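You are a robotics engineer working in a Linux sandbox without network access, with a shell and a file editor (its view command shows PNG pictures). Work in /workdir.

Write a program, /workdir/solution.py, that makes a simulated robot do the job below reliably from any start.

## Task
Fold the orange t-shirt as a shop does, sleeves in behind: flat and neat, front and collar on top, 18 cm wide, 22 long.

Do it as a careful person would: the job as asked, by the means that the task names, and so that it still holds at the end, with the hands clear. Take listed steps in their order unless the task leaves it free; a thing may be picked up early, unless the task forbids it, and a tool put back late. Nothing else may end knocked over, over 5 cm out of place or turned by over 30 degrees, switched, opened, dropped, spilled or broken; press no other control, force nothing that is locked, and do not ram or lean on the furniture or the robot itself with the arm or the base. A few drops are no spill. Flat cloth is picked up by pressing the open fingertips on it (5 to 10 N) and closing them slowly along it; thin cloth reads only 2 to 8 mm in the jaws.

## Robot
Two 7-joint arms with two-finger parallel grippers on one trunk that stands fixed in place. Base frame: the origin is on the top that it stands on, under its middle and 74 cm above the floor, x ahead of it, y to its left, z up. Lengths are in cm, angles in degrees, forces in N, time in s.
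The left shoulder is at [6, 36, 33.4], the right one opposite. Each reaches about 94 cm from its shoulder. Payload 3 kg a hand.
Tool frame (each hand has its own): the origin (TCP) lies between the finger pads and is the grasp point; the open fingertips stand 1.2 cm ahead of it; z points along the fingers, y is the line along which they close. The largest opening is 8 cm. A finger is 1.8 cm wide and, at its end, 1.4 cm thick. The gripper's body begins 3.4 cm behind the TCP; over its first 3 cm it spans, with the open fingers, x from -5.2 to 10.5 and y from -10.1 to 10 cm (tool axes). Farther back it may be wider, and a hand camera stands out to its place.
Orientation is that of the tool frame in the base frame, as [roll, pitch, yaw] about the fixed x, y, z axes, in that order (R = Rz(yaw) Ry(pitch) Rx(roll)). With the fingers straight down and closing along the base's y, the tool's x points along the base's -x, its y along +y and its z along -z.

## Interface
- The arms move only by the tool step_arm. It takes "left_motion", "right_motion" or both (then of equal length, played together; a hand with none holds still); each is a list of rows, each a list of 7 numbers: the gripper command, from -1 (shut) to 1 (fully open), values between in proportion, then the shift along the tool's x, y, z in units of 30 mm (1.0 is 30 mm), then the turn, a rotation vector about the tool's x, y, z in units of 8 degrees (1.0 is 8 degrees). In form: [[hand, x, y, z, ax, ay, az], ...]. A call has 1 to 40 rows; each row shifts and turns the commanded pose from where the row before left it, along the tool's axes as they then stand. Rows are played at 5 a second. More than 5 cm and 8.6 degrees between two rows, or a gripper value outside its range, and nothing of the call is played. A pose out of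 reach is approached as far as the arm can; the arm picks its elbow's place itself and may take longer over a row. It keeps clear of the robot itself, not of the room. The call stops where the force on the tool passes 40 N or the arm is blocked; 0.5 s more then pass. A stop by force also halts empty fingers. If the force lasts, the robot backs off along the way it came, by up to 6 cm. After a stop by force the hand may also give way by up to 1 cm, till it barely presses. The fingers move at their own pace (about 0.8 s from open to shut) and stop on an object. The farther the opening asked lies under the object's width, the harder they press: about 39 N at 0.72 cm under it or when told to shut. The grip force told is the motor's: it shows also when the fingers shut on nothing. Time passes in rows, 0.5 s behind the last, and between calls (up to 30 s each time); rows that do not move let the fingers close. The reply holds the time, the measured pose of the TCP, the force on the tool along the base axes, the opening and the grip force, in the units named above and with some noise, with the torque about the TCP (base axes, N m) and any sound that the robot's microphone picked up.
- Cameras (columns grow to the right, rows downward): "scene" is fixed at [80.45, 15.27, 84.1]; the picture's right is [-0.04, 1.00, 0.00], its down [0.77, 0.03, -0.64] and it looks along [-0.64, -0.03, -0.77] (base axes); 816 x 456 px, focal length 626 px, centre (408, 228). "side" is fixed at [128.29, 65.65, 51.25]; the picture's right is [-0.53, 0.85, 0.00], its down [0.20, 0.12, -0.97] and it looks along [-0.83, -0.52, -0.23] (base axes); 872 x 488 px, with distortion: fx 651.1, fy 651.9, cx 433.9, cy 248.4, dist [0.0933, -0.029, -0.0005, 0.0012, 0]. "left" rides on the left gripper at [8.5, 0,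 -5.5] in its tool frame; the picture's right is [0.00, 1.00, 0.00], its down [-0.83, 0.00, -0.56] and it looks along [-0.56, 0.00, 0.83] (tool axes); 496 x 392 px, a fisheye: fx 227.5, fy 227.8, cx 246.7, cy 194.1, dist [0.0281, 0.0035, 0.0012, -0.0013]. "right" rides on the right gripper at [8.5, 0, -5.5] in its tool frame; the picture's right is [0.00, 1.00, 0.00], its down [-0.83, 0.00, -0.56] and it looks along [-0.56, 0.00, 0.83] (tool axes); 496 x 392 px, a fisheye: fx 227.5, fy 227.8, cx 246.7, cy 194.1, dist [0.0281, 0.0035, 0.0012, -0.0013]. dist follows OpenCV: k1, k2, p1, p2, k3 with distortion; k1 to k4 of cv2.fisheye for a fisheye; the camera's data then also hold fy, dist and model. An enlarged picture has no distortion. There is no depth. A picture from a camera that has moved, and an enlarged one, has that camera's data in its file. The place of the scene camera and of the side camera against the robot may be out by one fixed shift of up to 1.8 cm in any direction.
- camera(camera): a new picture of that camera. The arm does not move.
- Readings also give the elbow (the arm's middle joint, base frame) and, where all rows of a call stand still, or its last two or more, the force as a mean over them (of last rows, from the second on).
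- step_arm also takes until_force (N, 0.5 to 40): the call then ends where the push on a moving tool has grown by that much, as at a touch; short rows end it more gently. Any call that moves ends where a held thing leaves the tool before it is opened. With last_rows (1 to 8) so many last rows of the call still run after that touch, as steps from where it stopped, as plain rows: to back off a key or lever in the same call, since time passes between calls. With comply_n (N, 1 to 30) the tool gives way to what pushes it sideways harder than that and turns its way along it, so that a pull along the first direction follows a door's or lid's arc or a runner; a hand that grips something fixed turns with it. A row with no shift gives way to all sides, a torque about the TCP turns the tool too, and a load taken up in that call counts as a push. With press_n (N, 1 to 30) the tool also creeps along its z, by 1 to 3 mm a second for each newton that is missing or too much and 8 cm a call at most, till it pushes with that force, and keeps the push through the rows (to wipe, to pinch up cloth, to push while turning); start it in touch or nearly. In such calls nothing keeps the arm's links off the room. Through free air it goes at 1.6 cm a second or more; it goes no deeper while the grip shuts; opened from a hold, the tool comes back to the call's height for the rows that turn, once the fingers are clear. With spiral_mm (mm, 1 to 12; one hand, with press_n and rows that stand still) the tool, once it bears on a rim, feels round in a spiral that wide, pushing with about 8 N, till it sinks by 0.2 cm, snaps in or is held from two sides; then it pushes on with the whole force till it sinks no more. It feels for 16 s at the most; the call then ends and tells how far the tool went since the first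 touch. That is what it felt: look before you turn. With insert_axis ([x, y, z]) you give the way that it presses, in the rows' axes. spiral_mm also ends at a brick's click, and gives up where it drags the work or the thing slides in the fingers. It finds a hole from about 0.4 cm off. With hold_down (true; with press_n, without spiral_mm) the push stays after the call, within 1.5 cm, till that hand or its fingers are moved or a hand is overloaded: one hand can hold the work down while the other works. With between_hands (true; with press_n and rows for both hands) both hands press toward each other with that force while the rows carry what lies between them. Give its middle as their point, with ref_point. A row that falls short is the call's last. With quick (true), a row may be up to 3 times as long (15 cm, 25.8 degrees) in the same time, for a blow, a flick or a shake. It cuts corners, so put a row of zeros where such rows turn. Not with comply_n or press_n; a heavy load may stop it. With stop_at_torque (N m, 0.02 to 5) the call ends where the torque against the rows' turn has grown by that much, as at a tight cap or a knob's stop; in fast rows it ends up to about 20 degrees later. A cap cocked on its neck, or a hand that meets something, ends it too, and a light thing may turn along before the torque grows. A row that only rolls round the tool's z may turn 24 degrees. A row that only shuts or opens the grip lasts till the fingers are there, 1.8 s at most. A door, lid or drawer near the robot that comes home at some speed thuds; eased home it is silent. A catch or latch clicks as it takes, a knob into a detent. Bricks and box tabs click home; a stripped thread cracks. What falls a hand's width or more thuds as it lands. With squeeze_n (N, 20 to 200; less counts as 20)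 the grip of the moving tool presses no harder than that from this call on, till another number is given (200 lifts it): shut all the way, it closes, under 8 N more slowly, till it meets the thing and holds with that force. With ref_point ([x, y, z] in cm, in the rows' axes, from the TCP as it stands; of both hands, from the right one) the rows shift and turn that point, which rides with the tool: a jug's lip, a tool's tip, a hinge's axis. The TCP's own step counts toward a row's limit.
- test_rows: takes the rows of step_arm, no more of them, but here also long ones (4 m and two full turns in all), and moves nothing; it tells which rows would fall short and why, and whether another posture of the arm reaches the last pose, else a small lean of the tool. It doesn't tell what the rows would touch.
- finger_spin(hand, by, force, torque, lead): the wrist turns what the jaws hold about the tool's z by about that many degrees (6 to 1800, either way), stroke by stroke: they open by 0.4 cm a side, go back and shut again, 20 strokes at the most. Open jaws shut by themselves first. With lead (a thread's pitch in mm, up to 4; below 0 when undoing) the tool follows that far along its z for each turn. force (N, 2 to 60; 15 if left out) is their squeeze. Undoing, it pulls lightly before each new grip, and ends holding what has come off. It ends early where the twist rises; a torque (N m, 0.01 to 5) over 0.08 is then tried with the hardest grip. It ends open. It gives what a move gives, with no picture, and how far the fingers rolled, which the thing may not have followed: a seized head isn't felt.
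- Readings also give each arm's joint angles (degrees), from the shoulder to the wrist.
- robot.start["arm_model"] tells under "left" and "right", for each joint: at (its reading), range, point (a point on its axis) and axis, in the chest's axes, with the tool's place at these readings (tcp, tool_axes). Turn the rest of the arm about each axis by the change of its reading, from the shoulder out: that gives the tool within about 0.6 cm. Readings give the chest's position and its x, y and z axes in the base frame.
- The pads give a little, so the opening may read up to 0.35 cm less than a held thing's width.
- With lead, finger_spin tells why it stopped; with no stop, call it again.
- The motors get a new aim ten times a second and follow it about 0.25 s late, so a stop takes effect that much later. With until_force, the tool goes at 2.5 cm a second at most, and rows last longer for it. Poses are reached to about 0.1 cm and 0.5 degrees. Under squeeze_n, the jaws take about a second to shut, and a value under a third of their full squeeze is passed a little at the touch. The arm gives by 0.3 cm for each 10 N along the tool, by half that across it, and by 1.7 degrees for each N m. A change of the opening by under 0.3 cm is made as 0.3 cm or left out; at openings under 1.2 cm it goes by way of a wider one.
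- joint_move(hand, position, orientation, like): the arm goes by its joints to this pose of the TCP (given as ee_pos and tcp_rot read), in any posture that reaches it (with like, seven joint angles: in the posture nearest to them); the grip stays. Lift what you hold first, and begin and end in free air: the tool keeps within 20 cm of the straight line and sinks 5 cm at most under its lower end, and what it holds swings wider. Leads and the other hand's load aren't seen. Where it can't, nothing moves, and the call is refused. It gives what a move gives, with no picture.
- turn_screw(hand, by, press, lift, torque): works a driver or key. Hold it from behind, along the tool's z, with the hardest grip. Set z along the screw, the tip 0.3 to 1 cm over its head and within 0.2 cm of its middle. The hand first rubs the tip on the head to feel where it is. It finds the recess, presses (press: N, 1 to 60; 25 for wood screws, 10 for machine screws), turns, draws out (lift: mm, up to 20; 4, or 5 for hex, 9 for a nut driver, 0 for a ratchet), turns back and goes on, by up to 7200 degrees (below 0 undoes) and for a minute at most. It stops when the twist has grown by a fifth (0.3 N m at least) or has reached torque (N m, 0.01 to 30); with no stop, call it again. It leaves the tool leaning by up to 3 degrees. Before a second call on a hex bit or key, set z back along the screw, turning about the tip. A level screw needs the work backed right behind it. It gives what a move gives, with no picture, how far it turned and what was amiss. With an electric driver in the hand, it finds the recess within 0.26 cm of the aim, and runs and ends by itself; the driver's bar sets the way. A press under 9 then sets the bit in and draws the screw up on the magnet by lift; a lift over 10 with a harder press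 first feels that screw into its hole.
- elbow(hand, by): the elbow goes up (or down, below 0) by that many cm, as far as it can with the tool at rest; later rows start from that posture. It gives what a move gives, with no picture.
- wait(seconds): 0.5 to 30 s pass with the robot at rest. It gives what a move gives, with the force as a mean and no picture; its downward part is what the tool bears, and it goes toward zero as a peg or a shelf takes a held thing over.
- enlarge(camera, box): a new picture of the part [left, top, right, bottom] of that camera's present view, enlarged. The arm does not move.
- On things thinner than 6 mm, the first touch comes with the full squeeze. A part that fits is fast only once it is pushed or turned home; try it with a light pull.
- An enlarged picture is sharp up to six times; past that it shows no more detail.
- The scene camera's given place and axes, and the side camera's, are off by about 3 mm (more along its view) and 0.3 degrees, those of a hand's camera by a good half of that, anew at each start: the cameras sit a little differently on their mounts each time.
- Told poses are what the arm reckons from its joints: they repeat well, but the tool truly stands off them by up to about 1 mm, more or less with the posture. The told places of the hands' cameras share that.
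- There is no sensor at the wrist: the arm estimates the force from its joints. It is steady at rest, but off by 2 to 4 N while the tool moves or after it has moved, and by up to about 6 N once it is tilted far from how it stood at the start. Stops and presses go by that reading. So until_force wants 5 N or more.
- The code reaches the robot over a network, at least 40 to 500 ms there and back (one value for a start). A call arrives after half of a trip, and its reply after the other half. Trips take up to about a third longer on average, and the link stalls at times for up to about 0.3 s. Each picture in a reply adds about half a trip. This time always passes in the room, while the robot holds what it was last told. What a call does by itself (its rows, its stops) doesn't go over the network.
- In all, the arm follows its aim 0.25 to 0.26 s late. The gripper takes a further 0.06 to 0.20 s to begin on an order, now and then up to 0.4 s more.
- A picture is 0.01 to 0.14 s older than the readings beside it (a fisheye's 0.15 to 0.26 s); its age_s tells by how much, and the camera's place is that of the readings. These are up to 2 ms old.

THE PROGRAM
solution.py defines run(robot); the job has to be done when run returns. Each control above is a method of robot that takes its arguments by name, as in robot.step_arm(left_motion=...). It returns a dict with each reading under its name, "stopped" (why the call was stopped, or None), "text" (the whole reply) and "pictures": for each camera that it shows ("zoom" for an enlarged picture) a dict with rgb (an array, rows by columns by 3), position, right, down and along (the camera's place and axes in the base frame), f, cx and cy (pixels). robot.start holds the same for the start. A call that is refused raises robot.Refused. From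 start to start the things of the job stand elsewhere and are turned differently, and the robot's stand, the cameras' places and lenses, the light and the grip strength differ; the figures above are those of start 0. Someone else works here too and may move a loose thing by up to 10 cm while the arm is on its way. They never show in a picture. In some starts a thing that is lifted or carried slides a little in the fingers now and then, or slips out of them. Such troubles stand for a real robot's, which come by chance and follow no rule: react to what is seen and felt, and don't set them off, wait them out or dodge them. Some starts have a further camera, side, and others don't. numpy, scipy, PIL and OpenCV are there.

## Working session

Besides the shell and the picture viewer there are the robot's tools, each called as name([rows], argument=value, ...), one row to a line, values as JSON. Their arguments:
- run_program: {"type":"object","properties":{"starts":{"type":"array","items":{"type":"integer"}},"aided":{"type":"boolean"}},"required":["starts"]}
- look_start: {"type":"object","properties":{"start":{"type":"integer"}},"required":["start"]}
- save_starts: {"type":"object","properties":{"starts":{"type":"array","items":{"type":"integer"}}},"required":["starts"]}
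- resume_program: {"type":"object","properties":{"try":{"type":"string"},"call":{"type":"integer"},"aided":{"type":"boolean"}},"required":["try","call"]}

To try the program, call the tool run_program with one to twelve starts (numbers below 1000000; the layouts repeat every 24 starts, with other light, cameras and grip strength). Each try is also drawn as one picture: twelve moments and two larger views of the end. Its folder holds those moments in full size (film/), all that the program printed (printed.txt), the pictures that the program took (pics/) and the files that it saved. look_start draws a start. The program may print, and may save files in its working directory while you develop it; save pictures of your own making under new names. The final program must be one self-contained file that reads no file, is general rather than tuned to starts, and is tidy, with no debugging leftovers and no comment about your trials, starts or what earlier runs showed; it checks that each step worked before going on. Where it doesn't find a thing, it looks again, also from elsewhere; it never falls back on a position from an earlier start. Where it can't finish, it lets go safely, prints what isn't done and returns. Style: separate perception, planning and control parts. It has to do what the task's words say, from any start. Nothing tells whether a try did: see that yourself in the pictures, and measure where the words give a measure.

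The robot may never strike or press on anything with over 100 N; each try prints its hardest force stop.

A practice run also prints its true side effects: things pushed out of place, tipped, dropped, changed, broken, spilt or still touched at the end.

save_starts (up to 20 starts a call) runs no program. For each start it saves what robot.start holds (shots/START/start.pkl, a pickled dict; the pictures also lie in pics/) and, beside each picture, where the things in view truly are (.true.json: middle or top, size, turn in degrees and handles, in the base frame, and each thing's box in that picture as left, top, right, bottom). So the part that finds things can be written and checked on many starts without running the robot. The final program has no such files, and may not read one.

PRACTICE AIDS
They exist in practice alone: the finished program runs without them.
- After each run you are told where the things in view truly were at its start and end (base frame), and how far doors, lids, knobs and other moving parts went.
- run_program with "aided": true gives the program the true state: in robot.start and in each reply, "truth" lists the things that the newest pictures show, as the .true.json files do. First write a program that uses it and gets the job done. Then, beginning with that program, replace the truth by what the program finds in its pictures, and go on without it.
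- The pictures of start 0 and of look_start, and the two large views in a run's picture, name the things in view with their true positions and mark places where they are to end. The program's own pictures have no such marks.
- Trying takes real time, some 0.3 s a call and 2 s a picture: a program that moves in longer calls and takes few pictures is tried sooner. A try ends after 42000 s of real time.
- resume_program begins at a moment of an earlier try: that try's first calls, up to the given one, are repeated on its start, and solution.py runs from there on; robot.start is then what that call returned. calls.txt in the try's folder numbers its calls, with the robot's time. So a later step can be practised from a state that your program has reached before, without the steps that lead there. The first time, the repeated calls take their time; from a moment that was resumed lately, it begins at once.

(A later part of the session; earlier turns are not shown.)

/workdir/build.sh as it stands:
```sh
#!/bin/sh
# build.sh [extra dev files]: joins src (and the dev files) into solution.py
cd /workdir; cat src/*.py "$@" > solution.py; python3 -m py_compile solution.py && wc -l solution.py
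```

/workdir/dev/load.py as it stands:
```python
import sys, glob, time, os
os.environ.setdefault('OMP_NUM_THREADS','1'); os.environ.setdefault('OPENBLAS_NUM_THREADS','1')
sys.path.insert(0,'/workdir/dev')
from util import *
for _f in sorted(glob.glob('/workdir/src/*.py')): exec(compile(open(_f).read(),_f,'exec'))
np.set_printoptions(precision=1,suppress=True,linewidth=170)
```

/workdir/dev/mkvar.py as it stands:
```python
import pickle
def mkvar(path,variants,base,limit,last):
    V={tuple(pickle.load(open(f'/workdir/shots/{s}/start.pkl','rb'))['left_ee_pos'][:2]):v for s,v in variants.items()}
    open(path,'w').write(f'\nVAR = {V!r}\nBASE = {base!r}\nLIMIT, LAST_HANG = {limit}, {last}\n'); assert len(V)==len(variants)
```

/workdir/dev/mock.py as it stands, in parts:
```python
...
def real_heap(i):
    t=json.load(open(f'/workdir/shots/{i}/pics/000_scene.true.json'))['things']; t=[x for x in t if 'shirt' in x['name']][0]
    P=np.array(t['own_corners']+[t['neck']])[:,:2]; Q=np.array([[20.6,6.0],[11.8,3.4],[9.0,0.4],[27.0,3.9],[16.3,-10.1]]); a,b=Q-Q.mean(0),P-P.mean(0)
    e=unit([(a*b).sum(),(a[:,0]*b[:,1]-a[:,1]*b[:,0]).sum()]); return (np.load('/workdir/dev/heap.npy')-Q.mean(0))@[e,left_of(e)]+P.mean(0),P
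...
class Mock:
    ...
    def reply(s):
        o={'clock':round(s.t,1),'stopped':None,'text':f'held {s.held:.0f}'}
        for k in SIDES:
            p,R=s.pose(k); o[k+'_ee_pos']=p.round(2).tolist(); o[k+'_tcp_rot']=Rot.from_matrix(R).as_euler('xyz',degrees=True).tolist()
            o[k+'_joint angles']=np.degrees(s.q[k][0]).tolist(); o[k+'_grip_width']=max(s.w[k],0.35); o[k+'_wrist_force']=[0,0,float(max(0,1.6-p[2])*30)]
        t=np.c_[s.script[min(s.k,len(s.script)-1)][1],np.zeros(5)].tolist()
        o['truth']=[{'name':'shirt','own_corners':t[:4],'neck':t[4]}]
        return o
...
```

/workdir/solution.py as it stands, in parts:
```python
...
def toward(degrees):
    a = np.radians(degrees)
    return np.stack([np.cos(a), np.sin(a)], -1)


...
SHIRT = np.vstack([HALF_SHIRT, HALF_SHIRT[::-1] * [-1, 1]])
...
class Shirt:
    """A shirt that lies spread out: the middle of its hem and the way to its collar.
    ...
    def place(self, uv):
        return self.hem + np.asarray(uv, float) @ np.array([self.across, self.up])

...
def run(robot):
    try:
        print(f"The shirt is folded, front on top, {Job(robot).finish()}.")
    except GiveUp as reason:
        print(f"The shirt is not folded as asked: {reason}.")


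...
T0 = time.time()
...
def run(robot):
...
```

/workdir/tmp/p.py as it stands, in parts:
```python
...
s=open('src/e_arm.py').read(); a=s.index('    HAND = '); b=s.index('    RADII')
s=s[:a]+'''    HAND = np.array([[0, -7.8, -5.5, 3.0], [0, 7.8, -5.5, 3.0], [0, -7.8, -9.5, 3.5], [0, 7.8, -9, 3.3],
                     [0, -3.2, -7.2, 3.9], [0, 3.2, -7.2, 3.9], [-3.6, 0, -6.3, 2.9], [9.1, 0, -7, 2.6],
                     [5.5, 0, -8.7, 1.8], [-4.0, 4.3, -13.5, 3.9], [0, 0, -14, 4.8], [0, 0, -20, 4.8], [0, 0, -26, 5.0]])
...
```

```bash
cd /workdir && cat src/j_job.py; cat dev/logged.py dev/mock.py tmp/u5.py
```

```text
MOST_STEPS, LAST_FRESH_STEP, LAST_FRESH_SECOND = 44, 25, 15000
LAY_PACE, FOLD_PACE = 2.2, 2.4
FOLD_OPEN, FOLD_AWAY, FOLD_UP = 3.5, 2.0, 2.0
TRUE_STAR, FLAT_MISFIT, FLAT_GAPS, LEEWAY_A_STEP = 0.5, 1.25, np.array([5.2, 2.5, 2.1]), 0.03
FLAW_A_STEP = 0.006


class Job:
    """Spreads the shirt out face up, folds its sides and its hem half in behind, and looks after each step."""

    def __init__(self, robot):
        self.hands = Hands(robot)
        self.views, self.scene, self.edge = None, None, FARTHEST
        self.last, self.doubted = LastLay(), np.zeros(2)
        self.steps = self.earlier_steps = self.misses = 0
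        self.began = time.monotonic()

    def look(self, level=CLOTH_LEVEL):
        for shift in ((0, 0), (0, 0), (4, 14), (4, -14)):
            with contextlib.suppress(Trouble):
                self.views = self.hands.look(shift)
                self.scene = Scene(self.views, level, self.edge)
                self.edge = self.scene.edge
                return
        raise GiveUp("the shirt is not to be seen on the table")

    def step(self, spots, routes, carry):
        """Pinch the spots, carry them and let go. Returns whether that worked, or None if there is no safe way."""
        def onto_table(pinches):
            return [route for route in routes(pinches) if route[-1].tips[:, 0].max() < self.edge - 0.5]

        reach = self.hands.reach(spots, onto_table) if all(spots) else None
        if not reach:
            return None
        self.steps += 1
        if self.steps > MOST_STEPS:
            raise GiveUp("it took too many steps")
        try:
            self._check_unmoved(self.hands.hover(reach), reach.pinches)
            self.hands.press(reach)
            self.hands.close()
            carry(reach)
        except Trouble as trouble:
            print(f"step {self.steps} failed: {trouble}")
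            self.misses += isinstance(trouble, Lost)
            self.hands.put_down(self.edge)
            return False
        self.misses = 0
        return True

    def _check_unmoved(self, views, pinches):
        """Compare close views with the scene, unless a second look from above has already settled that doubt."""
        if norm(self.scene.centre - self.doubted) > 0.5 and not all(map(self.scene.agrees, views, (p.point for p in pinches))):
            self.doubted = self.scene.centre
            raise Trouble("the shirt seems to have been moved")

    def _sweep(self, reach):
        self.last = LastLay()
        self.hands.carry(reach.motion, slice(3, None), pace=FOLD_PACE)
        self.hands.release(FOLD_OPEN, FOLD_AWAY * last_way(reach.route), FOLD_UP)
        self.last = LastLay(last_way(reach.route), reach.route[-1].tips[:, :2])

    def _hang_and_lay(self, corners, reach):
        """Lift the shirt, draw it taut between the hands, and lay it down."""
        by_hem = self.last.by_hem + 1 if corners.of_hem else 0
        self.last = LastLay()
        self.hands.carry(reach.motion, slice(3, 6))
        width = self.hands.stretch(corners.widest(reach.pinches), 0.25 if by_hem else 0.4)
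        self.hands.raise_elbows()
        route, motion = self.hands.way(lays(corners, reach.pinches, self.hands.tips(), width, self.edge))
        self.hands.carry(motion, pace=LAY_PACE)
        way = last_way(route)
        self.hands.release(3.5, 2.5 * way)
        self.last = LastLay(way, route[-1].tips[:, :2], by_hem)
        if way[0] > 0.7 and self.scene.area > OPEN:
            # Laid away from the robot the shirt is pleated, so the star no longer tells which face is up.
            self.last.face_up = corners.faces_robot(reach.pinches)

    def hang_by(self, corners):
        return self.step(corners.spots, partial(hangs, corners, edge=self.edge), partial(self._hang_and_lay, corners))

    def draw_out(self, tip):
        return self.step([heap_spot(self.scene, tip, self.misses)], partial(trails, edge=self.edge), self._sweep)

    def hang_once(self):
        """Hang the shirt by two corners and lay it down again; with no two in reach, draw it out by one."""
        self.scene.read_stitches([self.hands.close_up(self.views, part) for part in self.scene.quarters()])
        tries = itertools.chain(map(self.hang_by, corner_choices(self.scene, self.last, self.misses)),
                                map(self.draw_out, self.scene.outline[self.scene.tips()]))
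        if all(worked is None for worked in tries):
            raise GiveUp("no corner of the shirt is within reach")
        self.look()

    def flat_shirt(self):
        """The shirt's pose, if it lies flat on its back. The more steps have been taken, the less flat will do."""
        if not self.scene.star or self.scene.star.trueness < TRUE_STAR:
            return None
        shirt, leeway = find_shirt(self.scene), 1 + LEEWAY_A_STEP * (self.steps - self.earlier_steps)
        flat = shirt.misfit(self.scene) < leeway * FLAT_MISFIT and (shirt.gaps(self.scene) < leeway * FLAT_GAPS).all()
        return shirt if flat else None

    def spread_out(self):
        self.earlier_steps = self.steps
        self.hang_once()
        while not self.flat_shirt():
            self.hang_once()

    def _fold(self, spots, routes, up, level):
        """Make one fold and look at it. Returns the shirt's new bounds, or None if the fold failed."""
        worked = self.step(spots, routes, self._sweep)
        if worked is None:
            raise Trouble("a crease of the shirt is out of reach")
        self.look(level if worked else CLOTH_LEVEL)
        if not worked:
            return None
        folded = find_bounds(self.scene, up)
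        self.last = LastLay(-folded.up, by_hem=2)
        return folded

    def fold_sides(self):
        """Fold both sides and their sleeves in behind. Returns the bounds of the strip."""
        for shirt in iter(self.flat_shirt, None):
            strip = self._fold(*sides_under(self.scene, shirt, self.misses), [0, shirt.up[1]], level=1.0)
            if strip:
                return strip
        raise Trouble("the shirt no longer lies flat")

    def fold_in_half(self, strip):
        """Fold the hem half in behind. Returns the bounds of the packet."""
        while strip.length > 35 and (self.will_do(strip.flaw_as_strip()) or not self.may_start_over()):
            packet = self._fold(*hem_under(self.scene, strip.up, self.misses), strip.up, level=1.2)
            if packet:
                return packet
            strip = find_bounds(self.scene, strip.up)
        raise Trouble(f"with its sides folded the shirt is {strip}, and not tidy")

    def will_do(self, flaw):
        return flaw < 1 + FLAW_A_STEP * self.steps

    def may_start_over(self):
        return self.steps <= LAST_FRESH_STEP and time.monotonic() - self.began < LAST_FRESH_SECOND

    def finish(self):
        """Fold the shirt, and do it again while the result is not neat and there are steps to spare."""
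        self.look()
        while True:
            try:
                self.spread_out()
                packet = self.fold_in_half(self.fold_sides())
            except Trouble as trouble:
                print(f"Starting over: {trouble}.")
                continue
            if self.will_do(packet.flaw_as_packet()):
                return packet
            if not self.may_start_over():
                raise GiveUp(f"it is {packet}, and not neat")
            print(f"Starting over: the shirt is {packet}, and not neat.")


def run(robot):
    try:
        print(f"The shirt is folded, front on top, {Job(robot).finish()}.")
    except GiveUp as reason:
        print(f"The shirt is not folded as asked: {reason}.")


import time, json, traceback
T0 = time.time()
np.set_printoptions(precision=1, suppress=True, linewidth=200)
def log(*a):
    with open('log.txt', 'a') as f: f.write(' '.join(map(str, a)) + '\n')
class Guard(BaseException): pass
class Logged:
    def __init__(self, robot, limit):
        self.r, self.start, self.Refused, self.limit, self.n = robot, robot.start, robot.Refused, limit, 0
        self.truth = None
    def __getattr__(self, name):
        def call(**kw):
            t = time.time()
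            if t - T0 > self.limit: raise Guard()
            out = getattr(self.r, name)(**kw); self.n += 1
            self.truth = ([x for x in out.get('truth', []) if 'shirt' in x['name']] + [self.truth])[0]
            opts = {k: (len(v) if k.endswith('motion') else v) for k, v in kw.items() if k not in ('like', 'position', 'orientation')}
            log(f"  #{self.n} {name} {opts} t={out.get('clock')} real={time.time()-t:.0f} T={time.time()-T0:.0f} stop={out.get('stopped')}")
            for s in ('left', 'right'):
                if s + '_motion' in kw or kw.get('hand') == s:
                    log(f"      {s[0]} p={out[s+'_ee_pos']} F={out[s+'_wrist_force']} w={out[s+'_grip_width']} q={np.round(out[s+'_joint angles']).astype(int).tolist()}")
            if 'press_n' in kw and self.n < 25: log('      text', out['text'][:400].replace('\n', ' | '))
            if name == 'camera' and kw['camera'] == 'right': log('TRUTH', self.n, json.dumps(self.truth))
            return out
        return call
LAYOUT_X = [52.58,52.87,54.61,50.75,49.51,59.2,53.34,55.14,50.96,55.7,58.53,43.11,53.6,56.77,48.34,46.42,47.0,54.75,47.51,53.88,47.93,51.52,36.03,48.7]
LAYOUT_R = [53.56,43.28,49.44,68.23,66.09,68.26,48.2,44.55,55.2,56.25,48.04,48.31,52.6,55.38,59.44,54.04,51.48,58.08,61.04,56.4,57.45,64.87,48.0,50.73]
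def layout(robot):
    return int(np.argmin(np.abs(np.array(LAYOUT_X) - robot.start['left_ee_pos'][0]) + np.abs(np.array(LAYOUT_R) - robot.start['right_ee_pos'][0])))
exec(open('/workdir/dev/load.py').read())
HALF=[tuple(p) for p in HALF_SHIRT[1:]]
TPL=np.array(HALF+[(-u,v) for u,v in HALF[::-1]],float)
def flat(o,ang,down=True):
    up=toward(ang); ac=left_of(up)*(1 if down else -1); P=lambda p:np.array(o)+np.array(p)[...,:1]*ac+np.array(p)[...,1:]*up
    return P(TPL),P([(-15,0),(15,0),(24.5,29.8),(-24.5,29.8),(0,37.)])
def heap(c):
    a=np.arange(0,360,30); return c+toward(a)*np.array([9,12,8,9,9,8,11,8,9,13,8,9])[:,None], c+np.array([[2,6],[-7,3],[-9,0],[9,5],[-2,-10.]])
def real_heap(i):
    t=json.load(open(f'/workdir/shots/{i}/pics/000_scene.true.json'))['things']; t=[x for x in t if 'shirt' in x['name']][0]
    P=np.array(t['own_corners']+[t['neck']])[:,:2]; Q=np.array([[20.6,6.0],[11.8,3.4],[9.0,0.4],[27.0,3.9],[16.3,-10.1]]); a,b=Q-Q.mean(0),P-P.mean(0)
    e=unit([(a*b).sum(),(a[:,0]*b[:,1]-a[:,1]*b[:,0]).sum()]); return (np.load('/workdir/dev/heap.npy')-Q.mean(0))@[e,left_of(e)]+P.mean(0),P
def folded(o,ang,lo,hi):
    pts,k=flat(o,ang); ac=left_of(toward(ang)); ac=ac*np.sign(ac[0]); u=(pts-o)@ac
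    return pts+np.outer(np.clip(u,lo,hi)-u,ac),k
def strip():
    return np.array([[31,-23],[38,-12],[36,10],[31,25],[27,10],[22,-12.]]),np.array([[33,0],[31,-22],[28,-18],[31,24],[30,3.]])
class Mock:
    class Refused(Exception): pass
    def __init__(s,i,script):
        s.start=start(i); s.script=script; s.k=0; s.t=0
        s.arms={k:Arm(k,s.start['arm_model'][k],np.array(s.start['chest position'])) for k in SIDES}
        s.q={k:np.radians([s.start[k+'_joint angles']]) for k in SIDES}; s.w={k:8 for k in SIDES}; s.held=0; s.stretch=3
    def pose(s,k):
        p,R,_,_=s.arms[k].forward(s.q[k]); return p[0],R[0]
    def reply(s):
        o={'clock':round(s.t,1),'stopped':None,'text':f'held {s.held:.0f}'}
        for k in SIDES:
            p,R=s.pose(k); o[k+'_ee_pos']=p.round(2).tolist(); o[k+'_tcp_rot']=Rot.from_matrix(R).as_euler('xyz',degrees=True).tolist()
            o[k+'_joint angles']=np.degrees(s.q[k][0]).tolist(); o[k+'_grip_width']=max(s.w[k],0.35); o[k+'_wrist_force']=[0,0,float(max(0,1.6-p[2])*30)]
        t=np.c_[s.script[min(s.k,len(s.script)-1)][1],np.zeros(5)].tolist()
        o['truth']=[{'name':'shirt','own_corners':t[:4],'neck':t[4]}]
        return o
    def step_arm(s,until_force=None,press_n=None,squeeze_n=None,quick=False,**m):
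        rel=False
        for k in SIDES:
            rows=m.get(k+'_motion')
            if not rows: continue
            assert len(rows)<=40
            if until_force: rows=rows[:s.stretch]
            p,R=s.pose(k)
            for r in np.array(rows):
                if norm(r[1:4])*3>(15 if quick else 5) or norm(r[4:])*8>8.6: raise s.Refused(f'long row {r}')
                p=p+R@r[1:4]*3; R=R@turn(np.radians(r[4:]*8))
                if press_n: p=p+R[:,2]*(p[2]-1.5)
                for _ in range(3): s.q[k]=s.arms[k].follow(s.q[k],p[None],R[None])
                w=(r[0]+1)*4; rel|=s.w[k]==0 and w>0; s.w[k]=w
            n=len(rows)
        s.t+=n*.2+.7; s.k+=rel; s.held+=(n*.2+.7)*(min(s.w.values())==0)
        return {**s.reply(),'stopped':until_force and 'force'}
    def joint_move(s,hand,position,orientation,like):
        s.q[hand]=np.radians([like]); return s.reply()
    def camera(s,camera):
        if camera not in SIDES: return {}
        p,R=s.pose(camera); d=dict(s.start['pictures'][camera])
        d.update(position=p+R@[8.5,0,-5.5],right=R@[0,1,0],down=R@unit([-.83,0,-.56]),along=R@unit([-.56,0,.83]))
        v=View(d); g=np.stack(np.meshgrid(np.arange(496),np.arange(392)),-1); xy=np.clip(v.on_level(g,0.5)[...,:2],-500,500)
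        m=np.zeros(GRID.shape[:2],np.uint8); cv2.fillPoly(m,[((s.script[min(s.k,len(s.script)-1)][0]-CORNER)/CELL)[:,::-1].astype(np.int32)],1)
        d['rgb']=np.where(lookup(m,xy)[...,None]>.5,[190,110,45],[150,125,85]).astype(np.uint8)
        e=s.script[min(s.k,len(s.script)-1)]
        if len(e)>2:
            m[:]=0; a=e[2][1]+36*np.arange(10); P=e[2][0]+toward(a)*np.tile([4.8,2.0],5)[:,None]
            cv2.fillPoly(m,[np.round((P-CORNER)/CELL)[:,::-1].astype(np.int32)],1); d['rgb'][lookup(m,xy)>.5]=240
        return {'pictures':{camera:d},'truth':s.reply()['truth']}
    def elbow(s,hand,by):
        p,R=s.pose(hand)
        for i in range(40): s.q[hand]=s.arms[hand].follow(s.q[hand]*np.where(np.arange(7)==2,.8 if i<35 else 1,1),p[None],R[None])
        return s.reply()
    def enlarge(s,camera,box): return {"pictures":{"zoom":s.camera(camera).get("pictures",{}).get(camera)}}
exec(open('/workdir/dev/mock.py').read()); os.chdir('/workdir/tmp'); open('log.txt','w')
exec(open('/workdir/solution.py').read()); T0=time.time()
i=int(sys.argv[1]); k=real_heap(i)[1]; sh=Shirt(np.array([26,23.]),toward(-90)); bad=Shirt(np.array([25,-22.]),toward(90)); st=(sh.place([0,29.5]),-90)
M=Mock(i,[real_heap(i),(np.array([[14,23],[44,23],[43,-8],[15,-10.]]),k),(bad.place(SHIRT),k,(bad.place([4,29.5]),90)),(np.array([[40,-21],[41,21],[33,14],[15,15],[15,-15],[33,-14.]]),k),(sh.place(SHIRT),k,st),(np.array([[24,-21],[42,-21],[42,22],[24,22.]]),k,(np.array([33,-7.]),-90)),(np.array([[24,-21],[42,-21],[42,1],[24,1.]]),k,(np.array([33,-7.]),-90))]); M.stretch=14
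MOST_STEPS=8; run(M)
```

```bash
cd /workdir && python3 - <<'E'
import sys; sys.path.insert(0,'dev')
from mkvar import mkvar
S=[192,193,196,199,202,204,206,207,209,210,212,216]
mkvar('dev/v28.py',{s:{'PAT':[3.0,5.0][i%2]} for i,s in enumerate(S)},{},11000,9500)
E
grep -q "def wait" dev/mock.py || cat >> dev/mock.py <<'E'
    def wait(s,seconds): return s.reply()
E
./build.sh dev/logged.py dev/v28.py dev/x10.py && time python3 tmp/u5.py 192; grep -v "^  " tmp/log.txt | cut -c1-220 | grep -v TRUTH | tail -40
```

```text
1562 solution.py
NOTE laid (0.72, 3.87, array([0.2, 4. , 1.5])) None
NOTE corners [ 40.3 -21.7   9.7 -21.7] None False
STEP hang 3
reach [array([ 39.6, -21.1]), array([ 10.4, -21.1])] 11s (('left', 'right'), 52, 0.3, [(array([ 39.6, -21.1]), -134, 1, 5.5), (array([ 10.4, -21.1]), 134, 1, 5.5)], [array([  41.6,  -23. ,    8. , -223.2,   14.3,  -13.5,
NOTE width 38.171978991624684 limit 42.5
LOOK 65 area 797.125 edge 60.0 star 0.0
NOTE laid None True
NOTE corners [ 15.4  15.   15.3 -14.9] [ 1. -0.] False
STEP hang 4
reach [array([15.8, 14.1]), array([ 15.9, -14.1])] 4s (('left', 'right'), 54, 0.91, [(array([15.8, 14.1]), 38, 0, 4.7), (array([ 15.5, -13.6]), 124, 6, 5.7)], [array([  17.4,   11.9,    8. ,  -54.1,   11.9,  -16.4,   42.
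NOTE width 27.46345935143557 limit 28.315362631153196
LOOK 86 area 1489.625 edge 60.0 star 32.8125
NOTE laid (0.72, 0.26, array([0.2, 0.1, 0. ])) None
STEP fold 5
reach [array([34.4, 21.5]), array([ 34.3, -17.3])] 3s (('left', 'right'), 20, 0.51, [(array([34.4, 21.5]), 0, 0, 3.6), (array([ 34.3, -17.3]), 0, 0, 3.6)], [array([ 34.5,  24.1,   8.1, -92.2,   0.7,  19.1,  42. ,  19.9, 
LOOK 100 area 754.125 edge 60.0 star 37.75
NOTE final strip [18.2 42.   7.5] 98 off 0.0 z None open None true 0.71
STEP fold 6
reach [array([27.,  2.]), array([39.,  2.])] 1s (('left', 'right'), 1, 0.14, [(array([27.,  2.]), -90, 0, 5.5), (array([39.,  2.]), -90, 0, 5.5)], [array([  24.2,    2. ,    8. , -179.6,  -20.5,   -0.1,   27.5,    1. ,  
LOOK 117 area 370.1875 edge 60.0 star 39.1875
NOTE final packet [18.1 21.   5. ] 97 off 0.0 z None open None true 0.71
TROUBLE Starting over: the shirt is 18.1 cm wide, 21.0 cm long and 5.0 cm thick, and not neat.
NOTE corners [ 41.7 -20.2  24.4 -20. ] None False
STEP hang 7
reach [array([ 40.8, -19.2]), array([ 25.2, -19.2])] 7s (('left', 'right'), 73, 0.33, [(array([ 25.2, -19.2]), 136, 0, 5.4), (array([ 41.4, -18.7]), -121, 4, 5.2)], [array([  25. ,  -19.4,    8.5, -134.2,   -1.5,   -1.6,
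NOTE width 25.731271977018135 limit 42.5
LOOK 139 area 402.0 edge 60.0 star 32.3125
NOTE laid (0.72, 4.59, array([21.6, 15.1,  1. ])) None
NOTE corners [ 24.3 -20.9  24.3   0.8] None False
STEP hang 8
reach [array([ 25.1, -20. ]), array([24.9,  0.1])] 9s (('left', 'right'), 104, 0.83, [(array([24.5, -0.7]), 61, 8, 6.2), (array([ 25.8, -20.6]), 157, 8, 6.1)], [array([  21.8,    0.9,    7.9, -211.1,  -19.3,   11.6,   41
NOTE width 29.04651032933478 limit 42.5
LOOK 159 area 402.0 edge 60.0 star 32.375
NOTE laid (0.72, 4.59, array([21.6, 15.1,  1. ])) None
NOTE corners [ 24.3 -20.9  24.3   0.8] None False
STEP hang 9
reach [array([ 25.1, -20. ]), array([24.9,  0.1])] 12s (('left', 'right'), 104, 0.72, [(array([24.5, -0.7]), 61, 8, 6.2), (array([ 25.1, -20. ]), 140, 0, 5.4)], [array([  21.8,    1.2,    7.8, -214.6,  -19.8,   13.7,   4
Traceback (most recent call last):
GiveUp: it took too many steps

real	1m14.033s
user	1m12.763s
sys	0m1.264s
```

```bash
cd /workdir && cat > tmp/u6.py <<'E'
exec(open('/workdir/dev/mock.py').read()); os.chdir('/workdir/tmp'); open('log.txt','w')
exec(open('/workdir/solution.py').read()); T0=time.time()
i=int(sys.argv[1]); k=real_heap(i)[1]; sh=Shirt(np.array([26,23.]),toward(-90)); st=(sh.place([0,29.5]),-90)
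pk=(np.array([[20,-21],[38,-21],[38,1],[20,1.]]),k,(np.array([29,-7.]),-90))
M=Mock(i,[pk,(sh.place(SHIRT),k,st),(np.array([[20,-21],[38,-21],[38,22],[20,22.]]),k,(np.array([29,-7.]),-90)),pk]); M.stretch=1
hm=height_map
def height_map(v,m):
    h,c=hm(v,m); return h*0+3+0.01*np.random.rand(len(h)),c
MOST_STEPS=8; run(M)
E
time python3 tmp/u6.py 192; grep -v "^  " tmp/log.txt | cut -c1-200 | grep -v TRUTH | tail -30; grep -A2 "step_arm" tmp/log.txt | sed -n 20,44p | cut -c1-150
```

```text
VARIANT {'PAT': 3.0}
LOOK 5 area 402.0625 edge 60.0 star 32.3125
NOTE corners [20.3  0.9 37.6  0.9] None False
STEP hang 1
reach [array([21.1, -0. ]), array([37. ,  0.2])] 3s (('left', 'right'), 18, 0.27, [(array([37.6, -0.5]), -59, 7, 5.9), (array([21.1, -0. ]), 44, 2, 5.8)], [array([  39.6,    0.8,    8.1, -148.9,   14.
NOTE width 15.860224164538137 limit 42.5
LOOK 27 area 1489.625 edge 60.0 star 32.8125
NOTE laid (0.72, 0.26, array([0.2, 0.1, 0. ])) None
STEP fold 2
reach [array([34.4, 21.5]), array([ 34.3, -17.3])] 3s (('left', 'right'), 20, 0.51, [(array([34.4, 21.5]), 0, 0, 3.6), (array([ 34.3, -17.3]), 0, 0, 3.6)], [array([ 34.5,  24.1,   8.1, -92.2,   0.7,  
LOOK 41 area 750.75 edge 60.0 star 37.1875
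NOTE final strip [18.  42.2  3. ] 99 off 0.0 z None open None true 0.71
STEP fold 3
reach [array([23.1,  1.8]), array([35.1,  1.8])] 1s (('left', 'right'), 6, 0.08, [(array([35.1,  1.8]), -90, 0, 5.5), (array([23.1,  1.8]), -90, 0, 5.5)], [array([  38.7,    1.8,    7.6, -180. ,   26.
LOOK 55 area 370.75 edge 60.0 star 38.9375
NOTE final packet [18. 21.  3.] 98 off 0.0 z None open None true 0.71
NOTE done 18.0 cm wide, 21.0 cm long and 3.0 cm thick
NOTE waited [18. 21.  3.] 98 None
NOTE pat at [-3.5 -4.3]
NOTE patted [18. 21.  3.] 98 None
NOTE pat at [-3.8  0.7]
NOTE patted [18. 21.  3.] 98 None
NOTE pat at [ 3.5 -3.3]
NOTE patted [18. 21.  3.] 98 None
      r p=[33.08, -8.38, 47.18] F=[0, 0, 0.0] w=0.35 q=[78, -39, -28, 132, -9, 79, -168]
--
  #18 step_arm {'left_motion': 23, 'right_motion': 23} t=19.5 real=0 T=4 stop=None
      l p=[37.4, -12.66, 35.67] F=[0, 0, 0.0] w=0.35 q=[49, 4, -1, 113, 36, 67, -135]
      r p=[21.39, -13.29, 35.8] F=[0, 0, 0.0] w=0.35 q=[28, -52, 13, 157, 27, 83, -123]
  #19 step_arm {'left_motion': 23, 'right_motion': 23} t=24.8 real=0 T=4 stop=None
      l p=[37.19, 22.29, 2.54] F=[0, 0, 0.0] w=0.35 q=[35, 17, -11, 154, 56, 26, -196]
      r p=[21.09, 21.95, 2.6] F=[0, 0, 0.0] w=0.35 q=[53, 40, 21, 115, -26, 28, -47]
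  #20 step_arm {'left_motion': 1, 'right_motion': 1} t=25.7 real=0 T=4 stop=None
      l p=[37.19, 22.29, 2.54] F=[0, 0, 0.0] w=3.5 q=[35, 17, -11, 154, 56, 26, -196]
      r p=[21.09, 21.95, 2.6] F=[0, 0, 0.0] w=3.5 q=[53, 40, 21, 115, -26, 28, -47]
  #21 step_arm {'left_motion': 3, 'right_motion': 3} t=27.0 real=0 T=4 stop=None
      l p=[38.79, 26.1, 9.07] F=[0, 0, 0.0] w=3.5 q=[33, 4, -21, 156, 36, 40, -187]
      r p=[21.72, 24.3, 9.23] F=[0, 0, 0.0] w=3.5 q=[48, 36, 27, 111, -17, 37, -49]
  #22 step_arm {'left_motion': 13, 'right_motion': 13} t=30.3 real=0 T=5 stop=None
      l p=[33.0, 15.0, 36.2] F=[0, 0, 0.0] w=8.0 q=[25, -39, 11, 150, 7, 69, -59]
      r p=[33.0, -15.0, 36.2] F=[0, 0, 0.0] w=8.0 q=[20, -40, 15, 150, 10, 70, -62]
--
  #28 step_arm {'left_motion': 9, 'right_motion': 9} t=32.8 real=0 T=8 stop=None
      l p=[34.51, 24.54, 9.19] F=[0, 0, 0.0] w=3.6 q=[57, -5, -34, 169, 63, 17, -129]
      r p=[34.38, -19.93, 9.31] F=[0, 0, 0.0] w=3.6 q=[58, -2, -24, 167, 65, 15, -122]
--
  #31 step_arm {'left_motion': 6, 'right_motion': 6} t=34.7 real=0 T=8 stop=None
      l p=[34.38, 21.07, 1.71] F=[0, 0, 0.0] w=3.6 q=[63, 20, -29, 157, 102, 26, -156]
      r p=[34.26, -16.76, 1.69] F=[0, 0, 0.0] w=3.6 q=[61, 20, -19, 154, 101, 19, -149]
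real	0m11.214s
user	0m11.048s
sys	0m0.176s
```

```bash
cd /workdir
mkdir -p bak/028 && cp src/* bak/028/
```

```text
(no output)
```

run_program(starts=[192,193,196,199,202,204,206,207,209,210,212,216], aided=true)

```text
start 192: the program ran to its end; ended at 516 s after 220 calls; force stops 0; side effects: none; picture: runs/029_start192/film.png
truly, at the start (base frame, cm): orange t-shirt middle [18.6, -0.2, 2.8], its own corners (two of the hem, then the upper outer ends) [[20.6, 6.0, 0.2], [11.8, 3.4, 0.2], [9.0, 0.4, 0.1], [27.0, 4.0, 0.1]], the middle of its top edge [16.3, -10.1, 0.2], 21% lying open
truly, at the end (base frame, cm): orange t-shirt middle [28.0, 8.0, 1.4], its own corners (two of the hem, then the upper outer ends) [[27.0, 11.3, 0.1], [32.9, 12.4, 0.8], [22.0, 14.3, 1.7], [33.8, 11.0, 1.3]], the middle of its top edge [28.4, 20.8, 0.2], 28% lying open

start 193: the program ran to its end; ended at 375 s after 188 calls; force stops 0; side effects: none; picture: runs/029_start193/film.png
truly, at the start (base frame, cm): orange t-shirt middle [22.6, -6.6, 2.8], its own corners (two of the hem, then the upper outer ends) [[19.9, -12.6, 0.2], [29.0, -11.0, 0.2], [32.1, -8.3, 0.1], [13.8, -9.9, 0.1]], the middle of its top edge [25.9, 3.0, 0.2], 20% lying open; small screen middle [33.5, -61.0, 11.3], turned -90.0 degrees
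truly, at the end (base frame, cm): orange t-shirt middle [34.9, 7.1, 1.4], its own corners (two of the hem, then the upper outer ends) [[30.2, 8.5, 0.1], [37.2, 10.4, 0.2], [32.6, 14.7, 0.7], [40.7, 11.0, 1.2]], the middle of its top edge [34.9, 20.4, 0.3], 29% lying open

start 196: the program ran to its end; ended at 664 s after 282 calls; force stops 0; side effects: none; picture: runs/029_start196/film.png
truly, at the start (base frame, cm): orange t-shirt middle [26.2, 4.6, 2.8], its own corners (two of the hem, then the upper outer ends) [[29.2, 10.4, 0.2], [20.0, 9.3, 0.2], [16.8, 6.8, 0.1], [35.1, 7.3, 0.1]], the middle of its top edge [22.3, -4.8, 0.2], 20% lying open
truly, at the end (base frame, cm): orange t-shirt middle [32.8, 7.0, 1.5], its own corners (two of the hem, then the upper outer ends) [[32.1, 12.3, 0.1], [40.5, 12.2, 0.4], [27.6, 12.8, 1.8], [37.0, 9.1, 1.3]], the middle of its top edge [32.6, 19.3, 0.2], 27% lying open

start 199: the program ran to its end; ended at 232 s after 113 calls; force stops 0; side effects: none; picture: runs/029_start199/film.png
truly, at the start (base frame, cm): orange t-shirt middle [16.6, -6.2, 2.8], its own corners (two of the hem, then the upper outer ends) [[16.5, -12.7, 0.2], [24.2, -7.8, 0.2], [26.1, -4.2, 0.1], [9.8, -12.5, 0.1]], the middle of its top edge [16.2, 4.0, 0.2], 21% lying open; small screen middle [33.5, -61.0, 11.3], turned -90.0 degrees
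truly, at the end (base frame, cm): orange t-shirt middle [34.5, 6.8, 1.3], its own corners (two of the hem, then the upper outer ends) [[30.0, 12.6, 0.2], [37.7, 14.0, 0.2], [28.9, 11.8, 2.3], [40.4, 8.8, 1.1]], the middle of its top edge [34.7, 19.0, 0.2], 27% lying open

start 202: the program ran to its end; ended at 678 s after 248 calls; force stops 0; side effects: none; picture: runs/029_start202/film.png
truly, at the start (base frame, cm): orange t-shirt middle [24.6, 1.8, 2.8], its own corners (two of the hem, then the upper outer ends) [[26.3, 8.1, 0.2], [17.6, 5.1, 0.2], [14.9, 2.1, 0.1], [32.8, 6.3, 0.1]], the middle of its top edge [22.7, -8.2, 0.2], 21% lying open
truly, at the end (base frame, cm): orange t-shirt middle [33.8, 7.1, 1.5], its own corners (two of the hem, then the upper outer ends) [[27.3, 14.5, 0.2], [39.9, 10.1, 0.7], [30.0, 13.7, 1.9], [40.4, 11.5, 0.5]], the middle of its top edge [35.4, 18.4, 0.2], 27% lying open

start 204: the program ran to its end; ended at 839 s after 358 calls; force stops 1, the hardest at 48 N; side effects: none; picture: runs/029_start204/film.png
truly, at the start (base frame, cm): orange t-shirt middle [26.7, 6.4, 2.8], its own corners (two of the hem, then the upper outer ends) [[29.7, 12.2, 0.2], [20.6, 11.1, 0.2], [17.3, 8.7, 0.1], [35.6, 9.1, 0.1]], the middle of its top edge [22.7, -3.0, 0.2], 20% lying open
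truly, at the end (base frame, cm): orange t-shirt middle [32.5, 7.2, 1.4], its own corners (two of the hem, then the upper outer ends) [[25.3, 11.6, 0.1], [40.0, 14.5, 0.5], [28.6, 13.4, 1.4], [35.2, 11.6, 0.6]], the middle of its top edge [32.8, 19.2, 0.2], 29% lying open

start 206: the program ran to its end; ended at 255 s after 136 calls; force stops 0; side effects: none; picture: runs/029_start206/film.png
truly, at the start (base frame, cm): orange t-shirt middle [18.5, 7.0, 2.8], its own corners (two of the hem, then the upper outer ends) [[20.0, 13.4, 0.2], [11.4, 10.1, 0.2], [8.8, 7.0, 0.1], [26.5, 11.8, 0.1]], the middle of its top edge [16.9, -3.0, 0.2], 21% lying open
truly, at the end (base frame, cm): orange t-shirt middle [33.4, -7.7, 1.4], its own corners (two of the hem, then the upper outer ends) [[36.6, -14.6, 0.3], [31.7, -11.6, 0.1], [37.8, -10.9, 1.9], [28.3, -12.6, 2.4]], the middle of its top edge [32.5, -19.9, 0.3], 28% lying open

start 207: the program ran to its end; ended at 745 s after 314 calls; force stops 0; side effects: none; picture: runs/029_start207/film.png
truly, at the start (base frame, cm): orange t-shirt middle [18.2, 3.8, 2.8], its own corners (two of the hem, then the upper outer ends) [[18.5, -2.7, 0.2], [25.9, 2.8, 0.2], [27.5, 6.5, 0.1], [11.8, -3.0, 0.1]], the middle of its top edge [17.0, 13.9, 0.2], 20% lying open
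truly, at the end (base frame, cm): orange t-shirt middle [34.6, 6.8, 1.3], its own corners (two of the hem, then the upper outer ends) [[28.1, 8.7, 0.1], [36.0, 8.2, 0.1], [29.2, 12.2, 1.4], [39.1, 11.5, 1.0]], the middle of its top edge [36.0, 18.8, 0.2], 28% lying open

start 209: the program ran to its end; ended at 833 s after 389 calls; force stops 2, the hardest at 54 N; side effects: none; picture: runs/029_start209/film.png
truly, at the start (base frame, cm): orange t-shirt middle [22.5, 0.2, 2.8], its own corners (two of the hem, then the upper outer ends) [[20.4, -6.0, 0.2], [29.3, -3.5, 0.2], [32.1, -0.5, 0.1], [14.1, -3.9, 0.1]], the middle of its top edge [24.8, 10.1, 0.2], 21% lying open; small screen middle [33.5, -61.0, 11.3], turned -90.0 degrees
truly, at the end (base frame, cm): orange t-shirt middle [34.6, -8.1, 1.4], its own corners (two of the hem, then the upper outer ends) [[40.4, -15.8, 0.1], [34.4, -11.2, 0.2], [39.5, -12.4, 1.4], [33.7, -12.3, 2.6]], the middle of its top edge [32.5, -20.1, 0.4], 28% lying open

start 210: the program ran to its end; ended at 864 s after 407 calls; force stops 2, the hardest at 58 N; side effects: none; picture: runs/029_start210/film.png
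truly, at the start (base frame, cm): orange t-shirt middle [19.5, 3.0, 2.8], its own corners (two of the hem, then the upper outer ends) [[23.4, 8.1, 0.2], [14.3, 8.7, 0.2], [10.6, 6.9, 0.1], [28.7, 4.0, 0.1]], the middle of its top edge [13.9, -5.5, 0.2], 20% lying open
truly, at the end (base frame, cm): orange t-shirt middle [33.2, -7.4, 1.4], its own corners (two of the hem, then the upper outer ends) [[41.5, -13.3, 0.6], [30.2, -15.7, 0.4], [39.4, -9.7, 1.2], [30.1, -11.5, 2.0]], the middle of its top edge [31.4, -19.0, 0.6], 27% lying open

start 212: the program ran to its end; ended at 614 s after 230 calls; force stops 0; side effects: none; picture: runs/029_start212/film.png
truly, at the start (base frame, cm): orange t-shirt middle [19.3, -2.8, 2.8], its own corners (two of the hem, then the upper outer ends) [[23.5, 2.3, 0.2], [14.3, 3.2, 0.2], [10.6, 1.5, 0.1], [28.6, -2.1, 0.1]], the middle of its top edge [13.4, -11.1, 0.2], 20% lying open
truly, at the end (base frame, cm): orange t-shirt middle [33.3, 7.9, 1.3], its own corners (two of the hem, then the upper outer ends) [[29.3, 11.4, 0.1], [38.1, 13.4, 0.6], [31.1, 14.4, 1.6], [37.6, 10.3, 1.1]], the middle of its top edge [32.6, 20.0, 0.2], 29% lying open

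start 216: the program ran to its end; ended at 1415 s after 533 calls; force stops 1, the hardest at 47 N; side effects: none; picture: runs/029_start216/film.png
truly, at the start (base frame, cm): orange t-shirt middle [18.6, -0.2, 2.8], its own corners (two of the hem, then the upper outer ends) [[20.6, 6.0, 0.2], [11.8, 3.4, 0.2], [9.0, 0.4, 0.1], [27.0, 4.0, 0.1]], the middle of its top edge [16.3, -10.1, 0.2], 21% lying open
truly, at the end (base frame, cm): orange t-shirt middle [23.2, 15.4, 1.3], its own corners (two of the hem, then the upper outer ends) [[23.1, -1.3, 0.2], [27.7, 0.0, 0.2], [29.9, 14.9, 1.4], [16.2, 18.5, 0.8]], the middle of its top edge [19.8, 18.1, 3.5], 51% lying open
```

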